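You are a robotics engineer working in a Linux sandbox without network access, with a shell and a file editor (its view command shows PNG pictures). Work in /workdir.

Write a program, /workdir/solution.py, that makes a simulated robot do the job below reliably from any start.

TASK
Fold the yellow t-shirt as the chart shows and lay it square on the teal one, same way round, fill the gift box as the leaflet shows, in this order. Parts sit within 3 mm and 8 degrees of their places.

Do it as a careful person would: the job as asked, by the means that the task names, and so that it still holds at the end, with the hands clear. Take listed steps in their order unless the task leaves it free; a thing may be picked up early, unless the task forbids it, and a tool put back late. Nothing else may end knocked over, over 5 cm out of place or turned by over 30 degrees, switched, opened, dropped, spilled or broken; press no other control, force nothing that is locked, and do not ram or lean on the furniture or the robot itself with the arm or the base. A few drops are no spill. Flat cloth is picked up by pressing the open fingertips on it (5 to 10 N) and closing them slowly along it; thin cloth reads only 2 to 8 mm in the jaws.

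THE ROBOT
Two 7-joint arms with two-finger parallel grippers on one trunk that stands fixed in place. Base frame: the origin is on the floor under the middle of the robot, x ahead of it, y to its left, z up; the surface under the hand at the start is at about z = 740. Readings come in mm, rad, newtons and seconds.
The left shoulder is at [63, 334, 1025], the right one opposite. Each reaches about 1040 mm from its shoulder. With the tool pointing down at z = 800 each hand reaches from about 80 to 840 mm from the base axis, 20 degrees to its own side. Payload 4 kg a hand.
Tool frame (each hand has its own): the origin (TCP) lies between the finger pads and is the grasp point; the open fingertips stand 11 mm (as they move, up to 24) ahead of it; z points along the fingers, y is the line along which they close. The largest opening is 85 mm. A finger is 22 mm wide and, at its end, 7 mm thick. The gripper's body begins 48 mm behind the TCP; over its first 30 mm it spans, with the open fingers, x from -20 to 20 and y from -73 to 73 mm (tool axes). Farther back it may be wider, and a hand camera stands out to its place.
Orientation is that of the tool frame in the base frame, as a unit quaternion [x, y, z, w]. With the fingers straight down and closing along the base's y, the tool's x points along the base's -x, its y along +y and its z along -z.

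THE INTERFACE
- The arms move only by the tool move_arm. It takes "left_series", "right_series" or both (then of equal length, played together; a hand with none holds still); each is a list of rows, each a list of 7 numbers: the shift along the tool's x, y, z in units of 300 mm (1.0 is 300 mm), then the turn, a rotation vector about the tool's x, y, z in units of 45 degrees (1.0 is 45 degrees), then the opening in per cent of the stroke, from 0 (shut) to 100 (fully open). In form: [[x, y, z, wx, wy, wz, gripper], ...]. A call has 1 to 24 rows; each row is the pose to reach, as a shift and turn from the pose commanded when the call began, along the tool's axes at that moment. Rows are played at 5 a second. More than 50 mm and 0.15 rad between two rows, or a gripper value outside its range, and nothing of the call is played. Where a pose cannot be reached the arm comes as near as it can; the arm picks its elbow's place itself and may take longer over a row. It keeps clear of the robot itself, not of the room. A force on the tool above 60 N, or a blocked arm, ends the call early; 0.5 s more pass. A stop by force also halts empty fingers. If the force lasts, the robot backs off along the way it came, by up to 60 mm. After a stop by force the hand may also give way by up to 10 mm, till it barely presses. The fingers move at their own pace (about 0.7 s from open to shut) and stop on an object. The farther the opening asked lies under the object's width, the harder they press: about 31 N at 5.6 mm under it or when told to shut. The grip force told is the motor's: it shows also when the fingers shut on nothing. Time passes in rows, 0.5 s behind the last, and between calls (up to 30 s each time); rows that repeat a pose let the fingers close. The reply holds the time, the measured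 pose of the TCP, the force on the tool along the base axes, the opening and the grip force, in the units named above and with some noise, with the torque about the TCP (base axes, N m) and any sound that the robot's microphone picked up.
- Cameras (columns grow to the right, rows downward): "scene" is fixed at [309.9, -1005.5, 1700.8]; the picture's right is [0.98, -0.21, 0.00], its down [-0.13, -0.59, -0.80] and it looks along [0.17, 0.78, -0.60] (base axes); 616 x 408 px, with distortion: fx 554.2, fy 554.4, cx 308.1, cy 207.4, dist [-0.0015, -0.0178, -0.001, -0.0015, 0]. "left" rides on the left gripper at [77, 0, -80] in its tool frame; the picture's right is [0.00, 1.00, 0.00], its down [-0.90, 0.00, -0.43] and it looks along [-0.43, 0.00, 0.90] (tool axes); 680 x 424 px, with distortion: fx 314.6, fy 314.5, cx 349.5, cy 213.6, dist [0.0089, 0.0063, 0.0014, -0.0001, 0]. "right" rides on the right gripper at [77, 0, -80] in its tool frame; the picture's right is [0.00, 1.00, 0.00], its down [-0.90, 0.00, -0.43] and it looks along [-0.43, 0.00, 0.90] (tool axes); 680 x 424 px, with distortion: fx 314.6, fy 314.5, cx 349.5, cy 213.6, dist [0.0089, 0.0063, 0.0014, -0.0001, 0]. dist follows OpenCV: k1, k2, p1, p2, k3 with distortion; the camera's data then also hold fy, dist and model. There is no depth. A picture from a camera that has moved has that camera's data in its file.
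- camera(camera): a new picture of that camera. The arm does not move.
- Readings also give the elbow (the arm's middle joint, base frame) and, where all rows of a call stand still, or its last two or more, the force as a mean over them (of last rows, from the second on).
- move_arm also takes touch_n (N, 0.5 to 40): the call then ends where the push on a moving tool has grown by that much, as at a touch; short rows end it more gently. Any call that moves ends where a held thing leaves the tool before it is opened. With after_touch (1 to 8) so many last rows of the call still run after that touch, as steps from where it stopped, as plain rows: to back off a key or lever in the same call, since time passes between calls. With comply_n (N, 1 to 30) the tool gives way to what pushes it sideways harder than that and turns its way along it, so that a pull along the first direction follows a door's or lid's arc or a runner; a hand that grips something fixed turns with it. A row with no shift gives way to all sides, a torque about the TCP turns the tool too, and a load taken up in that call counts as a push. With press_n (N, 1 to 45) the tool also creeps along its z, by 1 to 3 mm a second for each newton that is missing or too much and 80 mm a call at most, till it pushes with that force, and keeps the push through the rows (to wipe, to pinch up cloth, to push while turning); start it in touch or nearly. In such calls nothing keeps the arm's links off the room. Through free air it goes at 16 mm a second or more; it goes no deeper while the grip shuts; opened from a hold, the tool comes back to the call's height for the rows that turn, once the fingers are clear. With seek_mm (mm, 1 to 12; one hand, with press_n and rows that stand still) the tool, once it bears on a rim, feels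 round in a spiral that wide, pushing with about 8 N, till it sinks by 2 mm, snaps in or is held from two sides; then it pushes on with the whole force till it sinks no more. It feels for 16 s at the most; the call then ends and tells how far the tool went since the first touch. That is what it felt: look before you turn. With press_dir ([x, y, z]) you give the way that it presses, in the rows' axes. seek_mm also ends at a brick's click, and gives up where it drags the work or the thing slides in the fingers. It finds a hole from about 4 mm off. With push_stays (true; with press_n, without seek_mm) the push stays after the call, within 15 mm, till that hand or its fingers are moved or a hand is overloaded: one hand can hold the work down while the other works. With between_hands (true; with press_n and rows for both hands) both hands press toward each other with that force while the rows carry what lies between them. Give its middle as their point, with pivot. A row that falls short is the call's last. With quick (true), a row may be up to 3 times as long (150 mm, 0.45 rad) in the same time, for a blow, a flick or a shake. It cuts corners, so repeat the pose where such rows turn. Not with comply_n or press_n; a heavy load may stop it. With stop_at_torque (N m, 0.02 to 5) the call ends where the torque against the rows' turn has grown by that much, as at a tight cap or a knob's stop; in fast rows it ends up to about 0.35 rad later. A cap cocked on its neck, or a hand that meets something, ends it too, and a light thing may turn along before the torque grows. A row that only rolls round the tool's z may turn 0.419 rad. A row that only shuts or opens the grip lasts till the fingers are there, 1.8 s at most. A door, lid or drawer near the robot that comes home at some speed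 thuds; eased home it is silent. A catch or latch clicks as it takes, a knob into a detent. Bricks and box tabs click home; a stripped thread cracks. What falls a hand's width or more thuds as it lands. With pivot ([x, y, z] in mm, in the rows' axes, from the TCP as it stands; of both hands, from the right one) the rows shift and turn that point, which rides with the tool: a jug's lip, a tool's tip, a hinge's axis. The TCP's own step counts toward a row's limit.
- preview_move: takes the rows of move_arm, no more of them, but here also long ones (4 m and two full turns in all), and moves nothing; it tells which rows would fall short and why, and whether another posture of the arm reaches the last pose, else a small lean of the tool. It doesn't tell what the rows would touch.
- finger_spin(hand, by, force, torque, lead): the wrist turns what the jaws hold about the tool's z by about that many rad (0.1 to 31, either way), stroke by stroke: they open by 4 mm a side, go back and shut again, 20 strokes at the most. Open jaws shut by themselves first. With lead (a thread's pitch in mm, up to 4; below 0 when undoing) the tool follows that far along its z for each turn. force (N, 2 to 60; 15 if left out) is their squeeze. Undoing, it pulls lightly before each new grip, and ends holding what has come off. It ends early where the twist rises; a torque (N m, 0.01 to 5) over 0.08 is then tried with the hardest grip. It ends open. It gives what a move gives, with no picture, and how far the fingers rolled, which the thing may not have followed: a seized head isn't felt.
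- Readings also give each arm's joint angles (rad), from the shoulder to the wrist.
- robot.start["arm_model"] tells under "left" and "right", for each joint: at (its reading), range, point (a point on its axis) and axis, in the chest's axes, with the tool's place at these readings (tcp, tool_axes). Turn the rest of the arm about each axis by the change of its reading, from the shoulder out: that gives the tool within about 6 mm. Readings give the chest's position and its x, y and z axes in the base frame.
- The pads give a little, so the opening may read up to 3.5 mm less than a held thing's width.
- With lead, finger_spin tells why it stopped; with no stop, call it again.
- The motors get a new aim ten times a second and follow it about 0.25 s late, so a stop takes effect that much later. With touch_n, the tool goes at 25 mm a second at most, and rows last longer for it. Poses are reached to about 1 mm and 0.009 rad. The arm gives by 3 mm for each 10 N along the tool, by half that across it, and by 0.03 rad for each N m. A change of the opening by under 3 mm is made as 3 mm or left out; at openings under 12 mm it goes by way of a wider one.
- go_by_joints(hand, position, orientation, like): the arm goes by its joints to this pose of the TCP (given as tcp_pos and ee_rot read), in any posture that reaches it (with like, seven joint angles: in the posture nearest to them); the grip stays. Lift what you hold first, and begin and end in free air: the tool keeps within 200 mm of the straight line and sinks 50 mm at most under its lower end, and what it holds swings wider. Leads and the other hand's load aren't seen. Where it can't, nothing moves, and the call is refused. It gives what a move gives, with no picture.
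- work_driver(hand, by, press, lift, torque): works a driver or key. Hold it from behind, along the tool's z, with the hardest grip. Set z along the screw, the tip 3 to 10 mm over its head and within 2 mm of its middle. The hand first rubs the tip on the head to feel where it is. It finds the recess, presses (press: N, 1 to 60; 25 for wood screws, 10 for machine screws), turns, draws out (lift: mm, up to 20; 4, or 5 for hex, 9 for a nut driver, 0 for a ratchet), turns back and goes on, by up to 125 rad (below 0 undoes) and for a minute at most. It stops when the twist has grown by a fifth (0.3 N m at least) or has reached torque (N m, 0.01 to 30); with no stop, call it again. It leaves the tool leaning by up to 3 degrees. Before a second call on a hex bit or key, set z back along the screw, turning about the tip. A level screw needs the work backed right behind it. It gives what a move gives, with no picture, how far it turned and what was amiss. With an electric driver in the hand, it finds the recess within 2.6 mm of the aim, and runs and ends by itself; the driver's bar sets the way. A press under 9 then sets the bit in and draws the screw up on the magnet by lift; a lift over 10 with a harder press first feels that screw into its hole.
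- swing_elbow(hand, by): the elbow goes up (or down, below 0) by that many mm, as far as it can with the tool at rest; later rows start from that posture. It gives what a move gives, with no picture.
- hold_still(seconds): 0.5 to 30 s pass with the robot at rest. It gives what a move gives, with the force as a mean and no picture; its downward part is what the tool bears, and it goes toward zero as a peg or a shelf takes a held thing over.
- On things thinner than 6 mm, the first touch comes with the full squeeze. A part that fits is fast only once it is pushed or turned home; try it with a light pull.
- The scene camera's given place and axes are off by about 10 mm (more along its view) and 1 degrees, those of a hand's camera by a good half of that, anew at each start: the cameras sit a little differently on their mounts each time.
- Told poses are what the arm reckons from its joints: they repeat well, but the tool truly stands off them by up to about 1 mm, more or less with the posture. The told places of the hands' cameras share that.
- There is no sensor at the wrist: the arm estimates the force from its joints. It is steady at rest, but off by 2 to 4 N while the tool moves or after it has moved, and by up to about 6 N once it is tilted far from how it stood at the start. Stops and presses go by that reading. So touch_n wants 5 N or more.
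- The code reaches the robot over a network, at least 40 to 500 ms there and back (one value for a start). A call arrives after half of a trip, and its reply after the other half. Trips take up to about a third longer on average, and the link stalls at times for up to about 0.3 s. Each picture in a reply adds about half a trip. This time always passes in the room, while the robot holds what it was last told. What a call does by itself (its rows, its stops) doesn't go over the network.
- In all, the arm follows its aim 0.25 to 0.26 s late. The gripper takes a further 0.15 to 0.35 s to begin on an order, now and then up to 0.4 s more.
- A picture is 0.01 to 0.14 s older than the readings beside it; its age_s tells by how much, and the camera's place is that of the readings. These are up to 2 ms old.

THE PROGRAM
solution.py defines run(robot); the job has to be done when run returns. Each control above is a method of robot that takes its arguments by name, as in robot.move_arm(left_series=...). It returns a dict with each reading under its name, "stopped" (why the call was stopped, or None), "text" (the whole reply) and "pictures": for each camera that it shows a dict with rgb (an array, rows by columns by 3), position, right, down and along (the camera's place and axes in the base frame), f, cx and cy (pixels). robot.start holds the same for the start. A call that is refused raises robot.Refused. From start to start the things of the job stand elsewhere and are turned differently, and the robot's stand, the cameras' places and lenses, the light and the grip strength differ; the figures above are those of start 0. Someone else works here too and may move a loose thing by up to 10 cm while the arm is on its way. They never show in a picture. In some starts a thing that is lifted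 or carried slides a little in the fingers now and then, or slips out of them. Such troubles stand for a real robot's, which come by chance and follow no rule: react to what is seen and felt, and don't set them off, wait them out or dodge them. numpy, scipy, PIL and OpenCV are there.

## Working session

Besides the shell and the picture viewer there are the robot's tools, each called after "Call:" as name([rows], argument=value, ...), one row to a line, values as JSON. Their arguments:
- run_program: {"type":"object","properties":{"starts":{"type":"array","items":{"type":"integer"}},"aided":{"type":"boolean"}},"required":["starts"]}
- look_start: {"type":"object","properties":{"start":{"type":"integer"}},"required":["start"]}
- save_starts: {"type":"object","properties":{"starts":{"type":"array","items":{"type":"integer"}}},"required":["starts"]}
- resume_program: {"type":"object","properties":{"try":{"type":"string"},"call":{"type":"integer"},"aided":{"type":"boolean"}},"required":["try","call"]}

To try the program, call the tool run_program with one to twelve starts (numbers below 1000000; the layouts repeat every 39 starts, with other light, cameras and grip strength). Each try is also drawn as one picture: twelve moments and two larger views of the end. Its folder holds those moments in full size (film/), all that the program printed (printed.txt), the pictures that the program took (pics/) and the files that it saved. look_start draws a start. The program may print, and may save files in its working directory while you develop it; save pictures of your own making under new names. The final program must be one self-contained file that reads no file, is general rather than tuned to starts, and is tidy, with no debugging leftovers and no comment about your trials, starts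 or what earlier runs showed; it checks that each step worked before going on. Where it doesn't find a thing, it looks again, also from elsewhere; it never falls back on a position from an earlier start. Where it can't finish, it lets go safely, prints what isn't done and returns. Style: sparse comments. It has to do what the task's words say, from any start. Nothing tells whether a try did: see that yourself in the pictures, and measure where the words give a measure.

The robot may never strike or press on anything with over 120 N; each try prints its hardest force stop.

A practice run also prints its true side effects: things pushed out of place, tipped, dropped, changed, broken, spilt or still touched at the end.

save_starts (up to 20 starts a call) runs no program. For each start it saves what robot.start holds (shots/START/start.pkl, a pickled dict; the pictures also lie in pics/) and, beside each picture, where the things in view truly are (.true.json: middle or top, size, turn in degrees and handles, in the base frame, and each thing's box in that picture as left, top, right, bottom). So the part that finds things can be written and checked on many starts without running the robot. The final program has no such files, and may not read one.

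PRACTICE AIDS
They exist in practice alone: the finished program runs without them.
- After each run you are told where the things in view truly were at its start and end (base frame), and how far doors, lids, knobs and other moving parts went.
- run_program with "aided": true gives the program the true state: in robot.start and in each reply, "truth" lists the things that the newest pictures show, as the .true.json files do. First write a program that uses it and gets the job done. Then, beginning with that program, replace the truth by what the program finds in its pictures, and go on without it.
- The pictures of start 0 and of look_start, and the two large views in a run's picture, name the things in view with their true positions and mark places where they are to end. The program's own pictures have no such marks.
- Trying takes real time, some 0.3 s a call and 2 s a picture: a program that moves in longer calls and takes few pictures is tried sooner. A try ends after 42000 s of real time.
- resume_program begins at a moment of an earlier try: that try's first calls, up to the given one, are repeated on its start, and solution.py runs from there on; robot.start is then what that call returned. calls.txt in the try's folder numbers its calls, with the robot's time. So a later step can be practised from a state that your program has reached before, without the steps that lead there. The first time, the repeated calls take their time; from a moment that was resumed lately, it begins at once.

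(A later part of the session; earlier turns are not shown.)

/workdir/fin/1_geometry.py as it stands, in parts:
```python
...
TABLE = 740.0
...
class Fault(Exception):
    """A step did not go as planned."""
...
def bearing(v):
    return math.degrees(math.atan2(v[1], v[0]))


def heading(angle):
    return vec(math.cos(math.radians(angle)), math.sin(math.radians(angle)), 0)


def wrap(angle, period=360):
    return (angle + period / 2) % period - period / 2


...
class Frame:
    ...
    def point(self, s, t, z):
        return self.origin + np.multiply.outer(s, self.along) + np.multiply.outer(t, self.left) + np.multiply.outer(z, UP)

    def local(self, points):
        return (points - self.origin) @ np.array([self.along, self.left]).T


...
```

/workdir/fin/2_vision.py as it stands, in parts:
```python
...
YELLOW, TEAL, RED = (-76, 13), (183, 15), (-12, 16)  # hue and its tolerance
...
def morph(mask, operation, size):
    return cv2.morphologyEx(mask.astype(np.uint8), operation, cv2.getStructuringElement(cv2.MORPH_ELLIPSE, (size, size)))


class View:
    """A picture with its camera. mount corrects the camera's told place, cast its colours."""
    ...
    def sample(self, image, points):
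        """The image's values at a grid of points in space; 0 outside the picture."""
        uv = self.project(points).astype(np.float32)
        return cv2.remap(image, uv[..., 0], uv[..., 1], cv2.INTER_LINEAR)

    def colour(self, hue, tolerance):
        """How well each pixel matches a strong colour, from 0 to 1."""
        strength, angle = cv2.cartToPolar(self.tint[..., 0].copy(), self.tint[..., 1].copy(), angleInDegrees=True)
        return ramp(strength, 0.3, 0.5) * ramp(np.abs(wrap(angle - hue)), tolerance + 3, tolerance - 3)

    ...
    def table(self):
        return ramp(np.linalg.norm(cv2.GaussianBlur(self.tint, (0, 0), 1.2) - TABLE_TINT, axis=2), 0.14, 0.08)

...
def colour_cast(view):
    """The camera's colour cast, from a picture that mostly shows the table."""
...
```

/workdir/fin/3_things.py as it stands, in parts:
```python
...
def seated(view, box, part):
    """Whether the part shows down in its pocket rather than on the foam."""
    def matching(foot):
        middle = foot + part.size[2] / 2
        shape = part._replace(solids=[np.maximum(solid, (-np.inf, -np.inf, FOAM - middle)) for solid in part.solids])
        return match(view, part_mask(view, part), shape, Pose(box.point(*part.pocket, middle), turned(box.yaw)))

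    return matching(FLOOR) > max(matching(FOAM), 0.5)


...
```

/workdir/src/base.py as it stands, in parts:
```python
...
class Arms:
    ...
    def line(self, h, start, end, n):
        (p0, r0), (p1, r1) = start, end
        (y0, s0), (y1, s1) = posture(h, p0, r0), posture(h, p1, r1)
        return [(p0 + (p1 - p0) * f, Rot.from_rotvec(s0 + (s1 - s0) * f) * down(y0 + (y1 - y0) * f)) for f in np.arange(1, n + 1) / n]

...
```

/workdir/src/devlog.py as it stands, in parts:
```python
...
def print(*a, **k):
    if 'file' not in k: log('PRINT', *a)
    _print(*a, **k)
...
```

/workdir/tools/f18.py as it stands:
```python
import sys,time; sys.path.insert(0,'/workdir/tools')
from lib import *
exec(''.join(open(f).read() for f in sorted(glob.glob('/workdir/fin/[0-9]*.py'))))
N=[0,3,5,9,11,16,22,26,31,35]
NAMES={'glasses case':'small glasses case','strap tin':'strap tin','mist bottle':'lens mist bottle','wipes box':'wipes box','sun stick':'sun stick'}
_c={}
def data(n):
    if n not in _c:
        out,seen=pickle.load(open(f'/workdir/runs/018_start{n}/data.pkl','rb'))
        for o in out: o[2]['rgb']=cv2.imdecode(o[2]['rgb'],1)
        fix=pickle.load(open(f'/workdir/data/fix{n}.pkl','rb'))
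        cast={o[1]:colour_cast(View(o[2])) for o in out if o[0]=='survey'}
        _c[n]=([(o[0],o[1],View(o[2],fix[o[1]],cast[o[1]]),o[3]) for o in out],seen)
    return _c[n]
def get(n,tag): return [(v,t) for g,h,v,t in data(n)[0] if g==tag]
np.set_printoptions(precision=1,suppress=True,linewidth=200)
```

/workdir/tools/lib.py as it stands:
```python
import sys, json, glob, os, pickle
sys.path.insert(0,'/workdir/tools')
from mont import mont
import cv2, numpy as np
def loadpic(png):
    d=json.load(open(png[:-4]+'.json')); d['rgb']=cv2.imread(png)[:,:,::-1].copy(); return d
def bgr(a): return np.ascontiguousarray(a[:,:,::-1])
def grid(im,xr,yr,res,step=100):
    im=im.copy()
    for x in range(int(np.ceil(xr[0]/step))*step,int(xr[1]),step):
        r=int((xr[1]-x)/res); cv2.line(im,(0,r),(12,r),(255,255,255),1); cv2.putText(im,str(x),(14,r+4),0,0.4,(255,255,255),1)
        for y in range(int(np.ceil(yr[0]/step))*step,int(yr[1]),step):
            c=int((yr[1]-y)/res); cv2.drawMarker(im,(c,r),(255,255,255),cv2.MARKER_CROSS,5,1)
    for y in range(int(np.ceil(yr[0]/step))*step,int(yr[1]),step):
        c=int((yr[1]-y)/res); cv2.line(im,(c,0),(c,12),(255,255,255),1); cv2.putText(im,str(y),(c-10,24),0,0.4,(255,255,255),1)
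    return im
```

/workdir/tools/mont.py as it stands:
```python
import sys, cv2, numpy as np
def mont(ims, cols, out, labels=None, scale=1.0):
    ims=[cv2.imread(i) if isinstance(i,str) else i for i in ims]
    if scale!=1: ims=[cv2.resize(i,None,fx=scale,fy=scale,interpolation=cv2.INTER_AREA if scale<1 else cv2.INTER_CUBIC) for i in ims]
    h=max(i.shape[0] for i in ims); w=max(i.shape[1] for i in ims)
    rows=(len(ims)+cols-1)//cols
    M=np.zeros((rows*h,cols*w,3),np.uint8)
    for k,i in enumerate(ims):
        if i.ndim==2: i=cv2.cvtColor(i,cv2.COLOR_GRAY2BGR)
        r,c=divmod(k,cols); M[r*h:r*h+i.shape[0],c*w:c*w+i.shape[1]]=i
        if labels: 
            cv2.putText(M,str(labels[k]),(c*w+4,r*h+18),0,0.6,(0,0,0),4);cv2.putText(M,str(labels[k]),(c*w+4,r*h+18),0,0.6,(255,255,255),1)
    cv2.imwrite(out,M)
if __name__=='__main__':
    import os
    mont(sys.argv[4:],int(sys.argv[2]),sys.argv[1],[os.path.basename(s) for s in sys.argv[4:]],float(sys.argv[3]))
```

```bash
cd /workdir && sed -i 's/max(matching(FOAM), 0.5)/max(matching(FOAM), 0.35)/' fin/3_things.py; for d in runs/010_* runs/011_* runs/017_start25; do echo $d: $(ls $d | tr '\n' ' ') pics $(ls $d/pics 2>/dev/null | wc -l); done; cat runs/011_start25/log.txt | cut -c1-260; cat runs/017_start25/log.txt | cut -c1-200 | head -70
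```

```text
runs/010_start11: calls.txt film.png printed.txt solution.py pics 0
runs/010_start12: calls.txt film.png printed.txt solution.py pics 0
runs/010_start16: calls.txt film.png printed.txt solution.py pics 0
runs/010_start25: calls.txt film.png printed.txt solution.py pics 0
runs/010_start26: calls.txt film.png printed.txt solution.py pics 0
runs/010_start30: calls.txt film.png printed.txt solution.py pics 0
runs/010_start31: calls.txt film.png printed.txt solution.py pics 0
runs/010_start32: calls.txt film.png printed.txt solution.py pics 0
runs/011_start12: calls.txt film.png log.txt printed.txt solution.py pics 0
runs/011_start25: calls.txt film.png log.txt printed.txt solution.py pics 0
runs/011_start26: calls.txt film.png log.txt printed.txt solution.py pics 0
runs/011_start31: calls.txt film.png log.txt printed.txt solution.py pics 0
runs/017_start25: calls.txt film film.png log.txt p01_sv_right.jpg p02_held_left.jpg p03_held_right.jpg p04_let_left.jpg p05_let_right.jpg p06_sv_right.jpg p07_held_left.jpg p08_held_right.jpg p09_let_left.jpg p10_let_right.jpg p11_sv_right.jpg p12_mid_left.jpg p13_mid_right.jpg p14_mid_scene.jpg p15_held_left.jpg p16_held_right.jpg p17_sv_right.jpg p18_pk_left.jpg p19_pk_right.jpg p20_hang_scene.jpg p21_hang_left.jpg p22_hang_right.jpg p23_over_scene.jpg p24_laid_left.jpg p25_laid_right.jpg p26_laid_scene.jpg p27_end_left.jpg p28_end_right.jpg pics printed.txt s0.jpg s1.jpg s2.jpg s3.jpg s4.jpg solution.py pics 66
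down real 18 sim 20.1  [658.8 339.5 766.8] [0.2 0.4 1.3] 34.6 0.4 [[690, 275, 750], [717, 272, 741], [727, 209, 741], [675, 349, 741], [775, 296, 743]] 0.22
shut real 109 sim 27.6  [658.  339.5 767.8] [0.6 0.9 1.9] 6.8 10.2 [[689, 275, 750], [716, 272, 741], [727, 209, 741], [665, 338, 740], [774, 297, 743]] 0.22
squeeze real 121 sim 28.6  [657.6 339.8 772.5] [ 0.6  0.4 -2.2] 6.8 10.4 [[689, 275, 751], [716, 272, 741], [727, 209, 741], [665, 337, 741], [774, 297, 743]] 0.22
squeeze real 137 sim 29.9  [657.6 339.8 772.6] [ 0.5  0.3 -2.3] 5.7 30.2 [[689, 275, 751], [716, 272, 741], [727, 209, 741], [665, 336, 741], [773, 297, 743]] 0.22
up real 170 sim 32.6  [657.3 339.4 999.8] [-1.7  0.2 -1.9] 5.7 30.1 [[680, 306, 742], [718, 281, 741], [727, 209, 741], [664, 335, 968], [715, 328, 757]] 0.17
lift real 227 sim 36.9  [ 540.5  199.8 1379. ] [-0.6 -0.9 -1.6] 5.3 29.6 [[625, 214, 1093], [568, 253, 938], [577, 192, 947], [569, 202, 1358], [650, 163, 1152]] 0.13
squeeze real 367 sim 47.5  [580.4 202.1 968.1] [ 0.6 -1.1  1. ] 2.7 10.1 [[620, 215, 1094], [565, 267, 940], [584, 210, 942], [569, 203, 1359], [651, 173, 1151]] 0.12
squeeze real 391 sim 49.0  [580.4 202.1 968.1] [ 0.6 -1.1  1.1] 2.3 38.1 [[620, 215, 1094], [565, 267, 939], [584, 210, 943], [569, 203, 1359], [651, 175, 1151]] 0.12
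spread real 480 sim 55.6  [ 770.3  439.8 1100. ] [-1.   1.  -0.6] 5.3 28.2 [[785, 404, 790], [780, 106, 788], [780, 21, 1085], [783, 433, 1066], [820, 191, 1025]] 0.19
spread real 480 sim 55.6  [ 769.9   40.7 1099.8] [0.8 1.8 1.4] 2.3 38.0 [[785, 404, 790], [780, 106, 788], [780, 21, 1085], [783, 433, 1066], [820, 191, 1025]] 0.19
laid real 571 sim 61.8  [370.6 439.7 790.9] [ 0.1 -1.4 -0.5] 4.9 27.7 [[655, 411, 742], [660, 94, 745], [372, 16, 778], [373, 432, 754], [451, 196, 760]] 0.65
look real 594 sim 68.6  [ 510.2  239.4 1120. ] [-1.8 -0.8 -0.9] 85.1 0.1 [[655, 411, 742], [660, 94, 745], [372, 13, 760], [375, 430, 743], [460, 197, 758]] 0.67
leans 0 6.516082320457467 6 36.58941264357698
down real 601 sim 72.5  [644.8 396.6 766. ] [-1.7 -0.6  0.2] 34.6 0.1 [[655, 411, 742], [660, 94, 741], [372, 13, 760], [375, 430, 743], [460, 197, 758]] 0.67
down real 601 sim 72.5  [654.1 111.6 767.1] [ 0.5 -0.4  1. ] 34.6 0.0 [[655, 411, 742], [660, 94, 741], [372, 13, 760], [375, 430, 743], [460, 197, 758]] 0.67
squeeze real 627 sim 75.5  [645.5 396.4 771.5] [-1.6 -1.8 -0.4] 3.0 37.6 [[657, 398, 747], [649, 106, 746], [375, 12, 759], [378, 427, 743], [466, 195, 757]] 0.65
squeeze real 627 sim 75.5  [654.4 111.2 772.8] [-0.9  2.  -0.4] 2.7 37.7 [[657, 398, 747], [649, 106, 746], [375, 12, 759], [378, 427, 743], [466, 195, 757]] 0.65
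hang real 676 sim 80.7  [ 329.5  362.2 1199.3] [-0.6 -0.9 -1. ] 3.0 38.0 [[341, 358, 1174], [324, 113, 1173], [342, 84, 851], [308, 420, 844], [324, 233, 776]] 0.15
hang real 676 sim 80.7  [ 329.6  117.5 1199.8] [ 0.   0.2 -0.9] 2.7 37.4 [[341, 358, 1174], [324, 113, 1173], [342, 84, 851], [308, 420, 844], [324, 233, 776]] 0.15
laid real 739 sim 87.5  [749.4 361.8 785. ] [-0.7 -0.4 -1.7] 3.0 37.2 [[761, 360, 761], [750, 118, 758], [460, 59, 741], [411, 447, 762], [339, 225, 742]] 0.91
look real 757 sim 94.4  [ 519.8  240.1 1149.9] [-1.4  0.3 -1.4] 84.7 0.0 [[758, 399, 742], [762, 97, 745], [460, 59, 741], [410, 447, 761], [339, 224, 742]] 0.94
fix [-1.32664165e-02  4.75141239e-05 -3.09301954e-03 -4.48864015e-01
  6.18914775e+00  6.24494699e+00]
truth {'centre': [537.0, 234.0, 744.0], 'top_z': 774.0, 'lies_open': 0.94} sim None
hem [219. 155.] sleeve [-105.  219.]
try 98 gap 96 (0.41518962106410984, 0.0, 362.70339430303767, 0) (97.33262616060516, 75.0, 107.70339430303767, 44)
preview every row is in reach
down real 17 sim 106.0  [737.3 383.6 767. ] [-1.2  1.9 -0.2] 34.6 0.0 [[758, 399, 743], [762, 97, 745], [460, 59, 741], [405, 446, 745], [339, 225, 742]] 0.94
down real 17 sim 106.0  [435.7 424.3 767.4] [1.1 0.1 3.2] 33.8 0.1 [[758, 399, 743], [762, 97, 745], [460, 59, 741], [405, 446, 745], [339, 225, 742]] 0.94
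up6 real 92 sim 113.8  [737.9 368.7 772.7] [ 0.3  0.2 -2.1] 2.3 38.0 [[760, 370, 750], [762, 98, 745], [460, 59, 741], [413, 447, 750], [339, 225, 742]] 0.92
up6 real 92 sim 113.8  [431.4 422.5 771.5] [ 0.1 -1.2  0.3] 4.2 10.3 [[760, 370, 750], [762, 98, 745], [460, 59, 741], [413, 447, 750], [339, 225, 742]] 0.92
squeezed real 106 sim 115.1  [431.5 422.9 772.1] [ 0.  -1.2  0.3] 3.0 37.3 [[760, 370, 750], [762, 98, 745], [460, 59, 741], [413, 446, 751], [339, 225, 742]] 0.92
ends [('left', np.float64(63.99999999999995)), ('right', np.float64(48.30747205038912))]
truth {'centre': [539.0, 206.0, 746.0], 'top_z': 775.0, 'lies_open': 0.73} sim None
sides [[84, -151], [86, -197], [93, -158], [100, -155], [102, -150]] ends [220.  69.] [-217.  -52.]
hem [ 219. -149.] sleeve [-105. -193.]
try 8 gap 36 (3.1501883415798377, 0.0, 362.70339430303767, 4) (4.791406698392001, 0.0, 362.70339430303767, 0)
preview every row is in reach
down real 233 sim 140.7  [755.3 106.4 767.4] [-1.7 -0.1 -1.6] 33.4 0.1 [[762, 296, 754], [762, 98, 745], [461, 59, 741], [436, 185, 773], [339, 225, 742]] 0.73
down real 233 sim 140.7  [450.3  48.3 767.5] [-1.5  0.2  4.6] 33.4 0.4 [[762, 296, 754], [762, 98, 745], [461, 59, 741], [436, 185, 773], [339, 225, 742]] 0.73
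up6 real 333 sim 148.6  [754.  121.4 773.5] [-0.5 -0.3 -0.6] 2.3 37.8 [[762, 296, 754], [763, 120, 758], [459, 61, 741], [436, 185, 773], [339, 224, 742]] 0.71
up6 real 333 sim 148.6  [449.1  62.9 772.3] [ 0.4 -0.2  0.6] 4.6 10.4 [[762, 296, 754], [763, 120, 758], [459, 61, 741], [436, 185, 773], [339, 224, 742]] 0.71
squeezed real 350 sim 149.8  [449.1  63.  772.7] [ 0.2 -0.2  0.7] 3.4 38.4 [[762, 296, 754], [763, 120, 758], [459, 61, 741], [436, 185, 773], [339, 224, 742]] 0.71
ends [('left', np.float64(-72.12549213361251)), ('right', np.float64(-28.15433682798763))]
truth {'centre': [539.0, 236.0, 748.0], 'top_z': 786.0, 'lies_open': 0.52} sim None
sides [[84, -73], [86, -77], [93, -83], [100, -91], [102, -102]] ends [221. -78.] [-217.  -52.]
try 67 gap 36 (9.303667135047386, 0.0, 92.70339430303765, 0) (57.45273961024394, 45.0, 47.703394303037655, 28)
preview every row is in reach
down real 489 sim 176.3  [744.8 325.9 767.1] [-1.7  1.3 -0.6] 33.8 0.2 [[760, 294, 751], [766, 190, 753], [458, 240, 762], [438, 209, 758], [338, 225, 742]] 0.52
down real 489 sim 176.3  [753.4 155.7 769. ] [0.1 1.9 1.7] 33.8 0.1 [[760, 294, 751], [766, 190, 753], [458, 240, 762], [438, 209, 758], [338, 225, 742]] 0.52
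up6 real 526 sim 179.3  [729.8 325.5 772.5] [-1.   1.6 -2.5] 3.4 5.3 [[739, 300, 772], [766, 192, 759], [464, 239, 762], [442, 209, 758], [342, 225, 742]] 0.51
up6 real 526 sim 179.3  [745.2 162.7 773.5] [-1.2  1.4 -1.3] 4.2 12.3 [[739, 300, 772], [766, 192, 759], [464, 239, 762], [442, 209, 758], [342, 225, 742]] 0.51
squeezed real 602 sim 185.2  [730.1 325.5 772.6] [-1.   1.5 -2.4] 3.4 4.5 [[739, 300, 772], [765, 192, 760], [464, 239, 762], [442, 209, 758], [342, 225, 742]] 0.51
truth {'centre': [455.0, 229.0, 754.0], 'top_z': 778.0, 'lies_open': 0.28} sim None
packet -214.0 8.0 [[101, -104], [99, -100], [97, -96]]
try 50 gap 47 (9.494754917982084, 0.0, 92.70339430303765, 0) (40.23381008461851, 30.0, -57.296605696962345, 0)
preview every row is in reach
down real 777 sim 212.0  [538.6 310.  772.5] [-1.2  0.   1.6] 42.6 0.6 [[346, 286, 747], [349, 156, 756], [460, 237, 757], [440, 208, 758], [342, 225, 742]] 0.28
down real 777 sim 212.0  [545.1 154.4 772.1] [-0.3 -0.9  1.7] 42.9 0.1 [[346, 286, 747], [349, 156, 756], [460, 237, 757], [440, 208, 758], [342, 225, 742]] 0.28
up6 real 893 sim 219.8  [521.1 309.8 778.2] [ 2.5 -2.2 -1.2] 6.1 31.6 [[347, 290, 746], [350, 156, 754], [457, 238, 757], [437, 210, 758], [340, 229, 742]] 0.27
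up6 real 893 sim 219.8  [532.6 146.2 777.4] [-0.4  2.   0.6] 6.5 29.6 [[347, 290, 746], [350, 156, 754], [457, 238, 757], [437, 210, 758], [340, 229, 742]] 0.27
hang real 962 sim 224.1  [ 412.8  314.2 1096.4] [-0.3 -1.8 -1.5] 6.1 30.6 [[400, 308, 891], [382, 152, 901], [396, 233, 986], [404, 205, 957], [423, 223, 867]] 0.09
hang real 962 sim 224.1  [ 413.9  147.6 1095.8] [1.2 2.9 0. ] 6.5 30.0 [[400, 308, 891], [382, 152, 901], [396, 233, 986], [404, 205, 957], [423, 223, 867]] 0.09
laid real 1111 sim 233.4  [626.5 -91.1 835.1] [-0.6 -1.9  0.1] 6.1 30.1 [[765, -111, 771], [752, -254, 774], [684, -177, 775], [721, -209, 779], [808, -191, 766]] 0.27
laid real 1111 sim 233.4  [ 626.  -258.9  834.4] [1.5 1.6 0.2] 6.5 29.9 [[765, -111, 771], [752, -254, 774], [684, -177, 775], [721, -209, 779], [808, -191, 766]] 0.27
truth {'name': 'yellow t-shirt', 'centre': [682.0, -175.0, 780.0], 'corners': [[810.0, -100.0, 772.0], [601.0, -80.0, 795.0], [589.0, -257.0, 800.0], [799.0, -261.0, 772.0]], 'top_z': 814.0, 'own_corn
```

View /workdir/runs/011_start25/film.png

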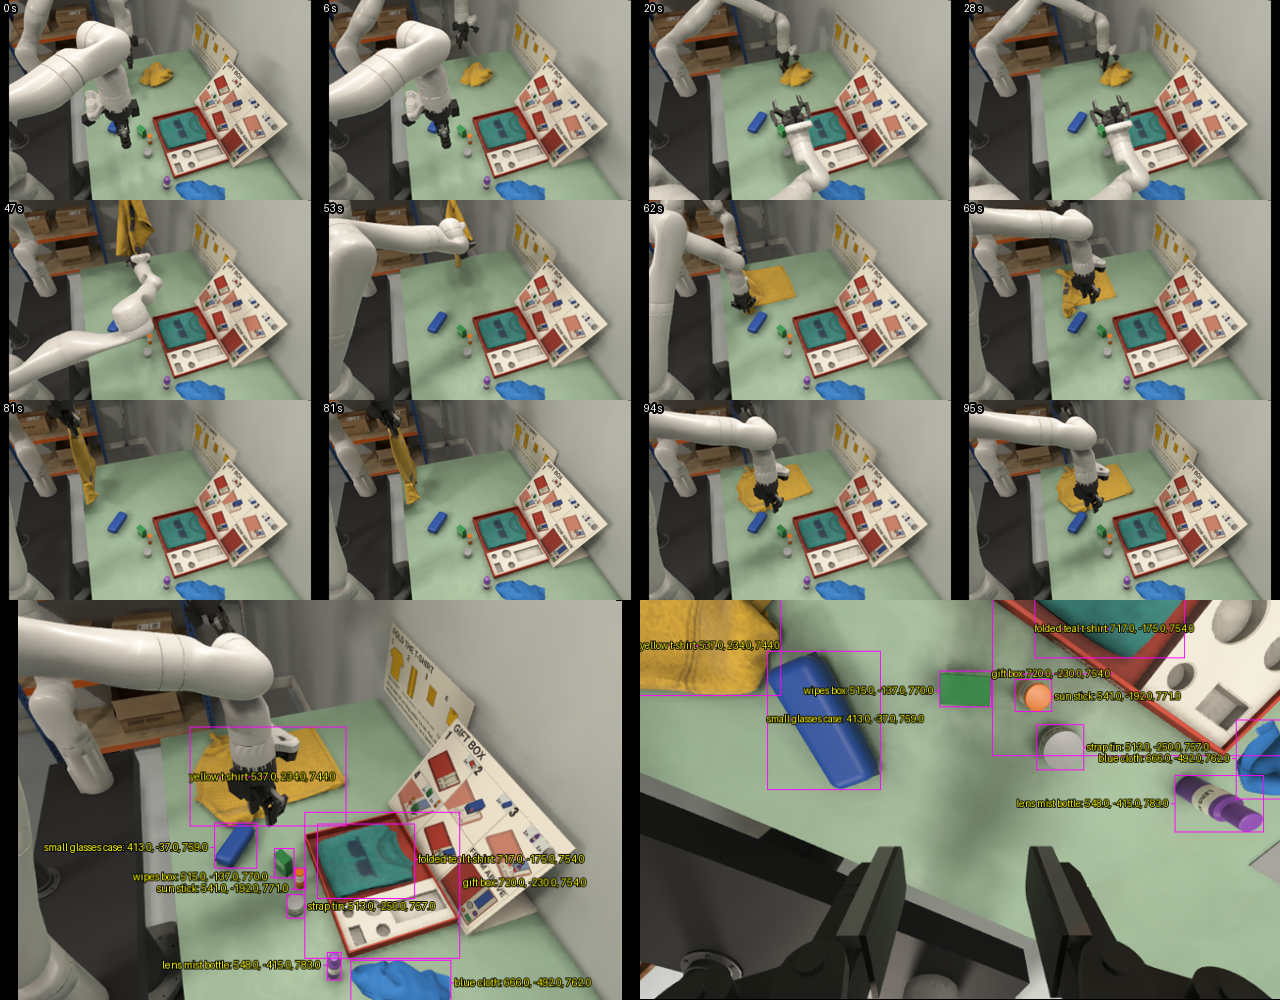

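```bash
cd /workdir/runs/017_start25 && rm -f ../../view/b.png && python3 ../../tools/mont.py ../../view/b.png 4 0.7 s0.jpg s1.jpg s2.jpg s3.jpg p02* p03* p07* p08* p15* p16* p24* p28*
```

```text
(no output)
```

View /workdir/view/b.png

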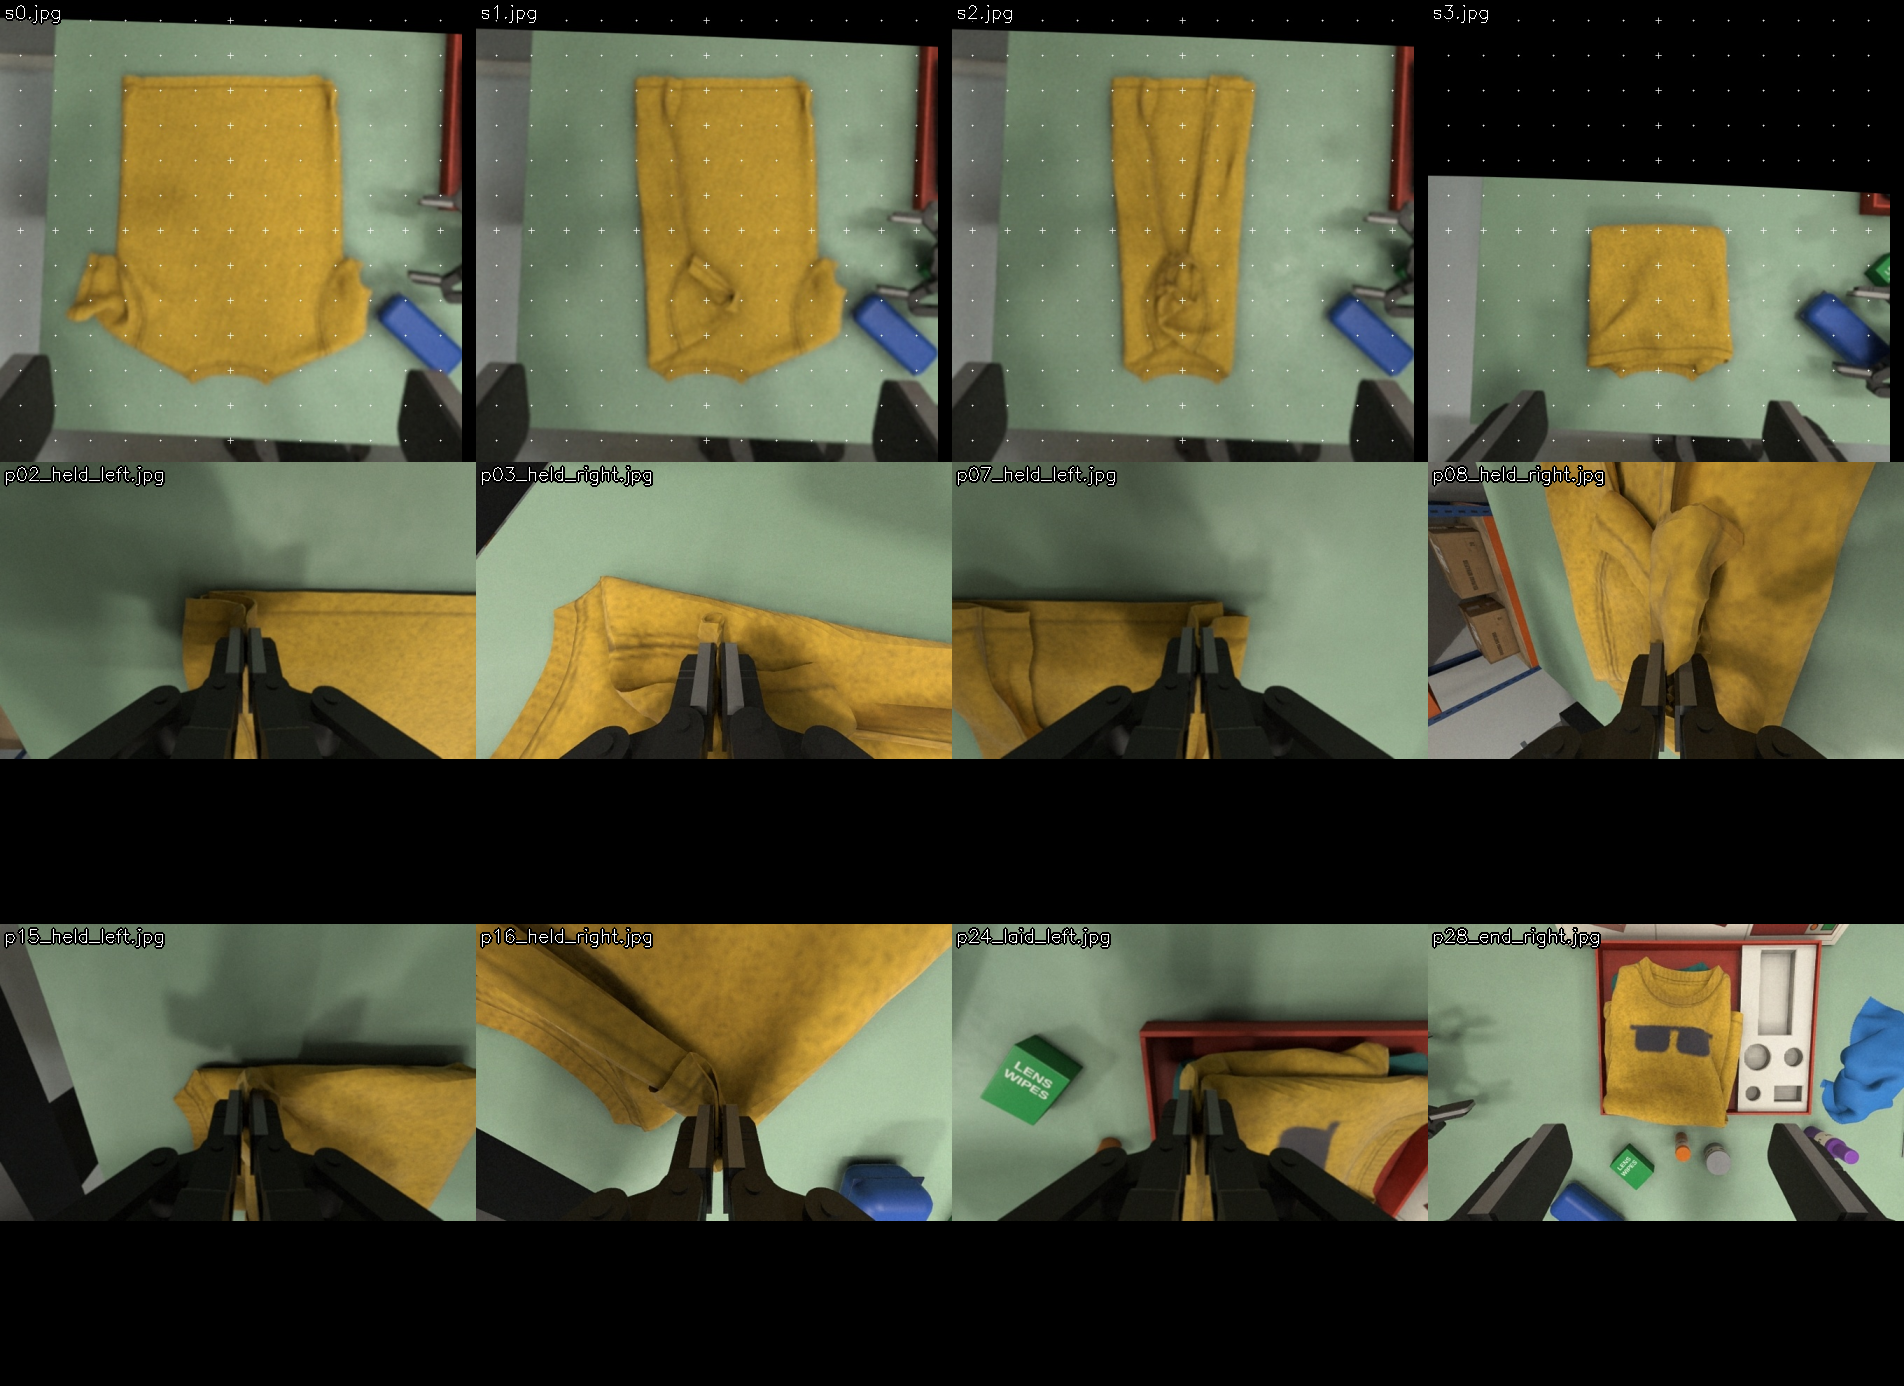

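```bash
cd /workdir && cat > fin/6_shirt.py <<'E'


# Seeing the shirt. In its own frame s runs from the collar to the hem, with the origin half way.

HALF_LENGTH, HALF_WIDTH, CUFF = 220, 155, 56


class Outline(Frame):
    """The yellow shirt's silhouette in a frame on the table."""
    SPAN = 400

    def __init__(self, view, origin, yaw, z=TABLE + 4):
        super().__init__(origin, yaw)
        self.view = view
        self.grid = self.point(*np.mgrid[-self.SPAN:self.SPAN, -self.SPAN:self.SPAN], z)
        self.yellow = view.sample(view.colour(*YELLOW), self.grid) > 0.7
        contours = cv2.findContours(morph(self.yellow, cv2.MORPH_OPEN, 5), cv2.RETR_EXTERNAL, cv2.CHAIN_APPROX_NONE)[0]
        contour = max(contours, key=cv2.contourArea, default=None)
        if contour is None or cv2.contourArea(contour) < 12000:
            raise Fault("the yellow shirt was not found")
        self.mask = cv2.drawContours(np.zeros(self.yellow.shape, np.uint8), [contour], -1, 1, -1)
        self.edge = contour[:, 0, ::-1].astype(float) - self.SPAN
        self.middle = self.point(*(np.argwhere(self.mask).mean(0) - self.SPAN), TABLE)

    def covers(self, points):
        s, t = np.moveaxis(np.rint(points).astype(int).clip(-self.SPAN, self.SPAN - 1) + self.SPAN, -1, 0)
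        return self.mask[s, t]

    def border(self, axis, sign, low, high):
        """The outermost points along one axis, for each millimetre of the other one from low to high."""
        edge = self.edge[(self.edge[:, 1 - axis] >= low) & (self.edge[:, 1 - axis] <= high)]
        if not len(edge):
            raise Fault("the shirt does not lie as expected")
        places = np.unique(edge[:, 1 - axis])
        return places, np.array([sign * (sign * edge[edge[:, 1 - axis] == place, axis]).max() for place in places])

    def side(self, sign, s, half=12):
        return float(np.median(self.border(1, sign, s - half, s + half)[1]))

    def end(self, sign, t=0, half=50):
        return float(np.median(self.border(0, sign, t - half, t + half)[1]))

    def print_area(self):
        """How much of the dark print shows, in square millimetres."""
        return int(morph(morph(self.mask, cv2.MORPH_ERODE, 9) & ~self.yellow, cv2.MORPH_OPEN, 5).sum())

    def cuffs(self):
        """Places on the outline, their inward bearings and how unlike the square end of a sleeve each is."""
        a, d = np.mgrid[-38:39:2, -10:15:2]
        inside, outside = (np.abs(a) < CUFF / 2 - 3) & (d > 1), (np.abs(a) > CUFF / 2 + 3) | (d < -1)
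        found = []
        for p, chord in list(zip(self.edge, np.roll(self.edge, -18, 0) - np.roll(self.edge, 18, 0)))[::2]:
            inward = bearing(chord) + 90
            cloth = self.covers(p + a[..., None] * heading(inward - 90)[:2] + d[..., None] * heading(inward)[:2])
            found.append((1 - cloth[inside].mean() + cloth[outside].mean(), self.point(*p, TABLE), self.yaw + inward))
        return sorted(found, key=lambda cuff: cuff[0])

    def body(self):
        """The outline in the shirt's own frame if its hem lies spread out, else None."""
        corners = cv2.approxPolyDP(cv2.convexHull(self.edge.astype(np.float32)), 9, True)[:, 0]
        a, d = np.mgrid[-200:201:5, 15:130:5]
        for p, q in zip(corners, np.roll(corners, -1, 0)):
            inward = bearing(q - p) + 90
            cloth = self.covers((p + q) / 2 + a[..., None] * heading(inward - 90)[:2] + d[..., None] * heading(inward)[:2])
            if (230 < np.linalg.norm(q - p) < 2 * HALF_WIDTH + 30 and cloth[np.abs(a) < 105].mean() > 0.95
                    and cloth[np.abs(a) > HALF_WIDTH + 20].mean() < 0.1):
                origin = self.point(*((p + q) / 2 + HALF_LENGTH * heading(inward)[:2]), 0)
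                return Outline(self.view, origin, self.yaw + inward + 180).squared().squared()
        return None

    def squared(self):
        hem = self.end(1, half=80)
        axis = np.mean([np.polyfit(*self.border(1, k, hem - 220, hem - 40), 1) for k in (1, -1)], 0)
        origin = self.point(hem - HALF_LENGTH, np.polyval(axis, hem - HALF_LENGTH), 0)
        return Outline(self.view, origin, wrap(self.yaw + math.degrees(math.atan(axis[0]))))
E
cat > /tmp/v.py <<'E'
exec(open('/workdir/tools/f18.py').read())
from mont import mont
import json
ims=[]
def draw(o,marks=()):
    im=o.view.sample(o.view.rgb,o.grid).copy()
    im[(o.edge[:,0]+400).astype(int),(o.edge[:,1]+400).astype(int)]=(255,0,0)
    for k,(m,p,b) in enumerate(marks):
        a=o.local(p)+400; c=o.local(p+heading(b)*25)+400
        cv2.line(im,(int(a[1]),int(a[0])),(int(c[1]),int(c[0])),(0,0,255) if k==0 else (255,0,255),2)
    return im[::-1,::-1,::-1].copy()
for n in N:
    v,t=get(n,'heap')[0]; c=np.array(t['yellow t-shirt']['centre'])
    t0=time.time(); o=Outline(v,c,0); cs=o.cuffs()
    second=[c for c in cs if np.linalg.norm(c[1]-cs[0][1])>30][0]
    print(n,'%.3f %.3f'%(cs[0][0],second[0]),cs[0][1]-t['yellow t-shirt']['own_corners'][3],round(wrap(cs[0][2])),o.body(),o.print_area(),o.mask.sum(),round(time.time()-t0,1))
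    ims.append(draw(o,[cs[0],second])[240:560,240:560])
mont(ims,5,'/workdir/view/a.png',N)
j=json.load(open('/workdir/data/017/060_left.json')); j['rgb']=cv2.imread('/workdir/data/017/060_left.png')[:,:,::-1]
v=View(j); v=View(j,cast=colour_cast(v)); o=Outline(v,(550,230),0); b=o.body(); print(b.origin,b.yaw,b.end(1),b.end(-1),[(b.side(1,s),b.side(-1,s)) for s in (200,100,0,-100,-150,-180)],b.print_area(),b.mask.sum(), [(round(c[0],2),c[1]) for c in b.cuffs()[:2]])
E
rm -f view/a.png; python3 /tmp/v.py
```

```text
0 0.000 0.015 [-17. -15.  -1.] -11 None 128 33292 0.1
3 0.000 0.019 [-12. -19.  -1.] 3 None 134 33674 0.1
5 0.000 0.019 [-19.  -5.  -1.] -38 None 145 33612 0.1
9 0.004 0.019 [-19.  -6.  -1.] -38 None 121 33458 0.1
11 0.004 0.027 [-19.  -6.  -1.] -38 None 127 33378 0.1
16 0.012 0.023 [-15. -15.  -1.] -13 None 144 33745 0.1
22 0.000 0.027 [-15. -15.  -1.] -11 None 126 33457 0.1
26 0.000 0.023 [-17. -13.  -1.] -14 None 119 33453 0.1
31 0.000 0.023 [-18.  -9.  -1.] -30 None 128 33351 0.1
35 0.000 0.023 [-17. -13.  -1.] -21 None 131 33476 0.1
[562.8 232.    0. ] 2.5593100539262537 220.0 -210.0 [(156.0, -153.0), (158.0, -159.0), (163.0, -160.0), (221.0, -198.0), (171.0, -191.0), (121.0, -139.0)] 0 142936 [(np.float64(0.11), array([491.5, 439. , 740. ])), (np.float64(0.11), array([407.7,  50.9, 740. ]))]
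```

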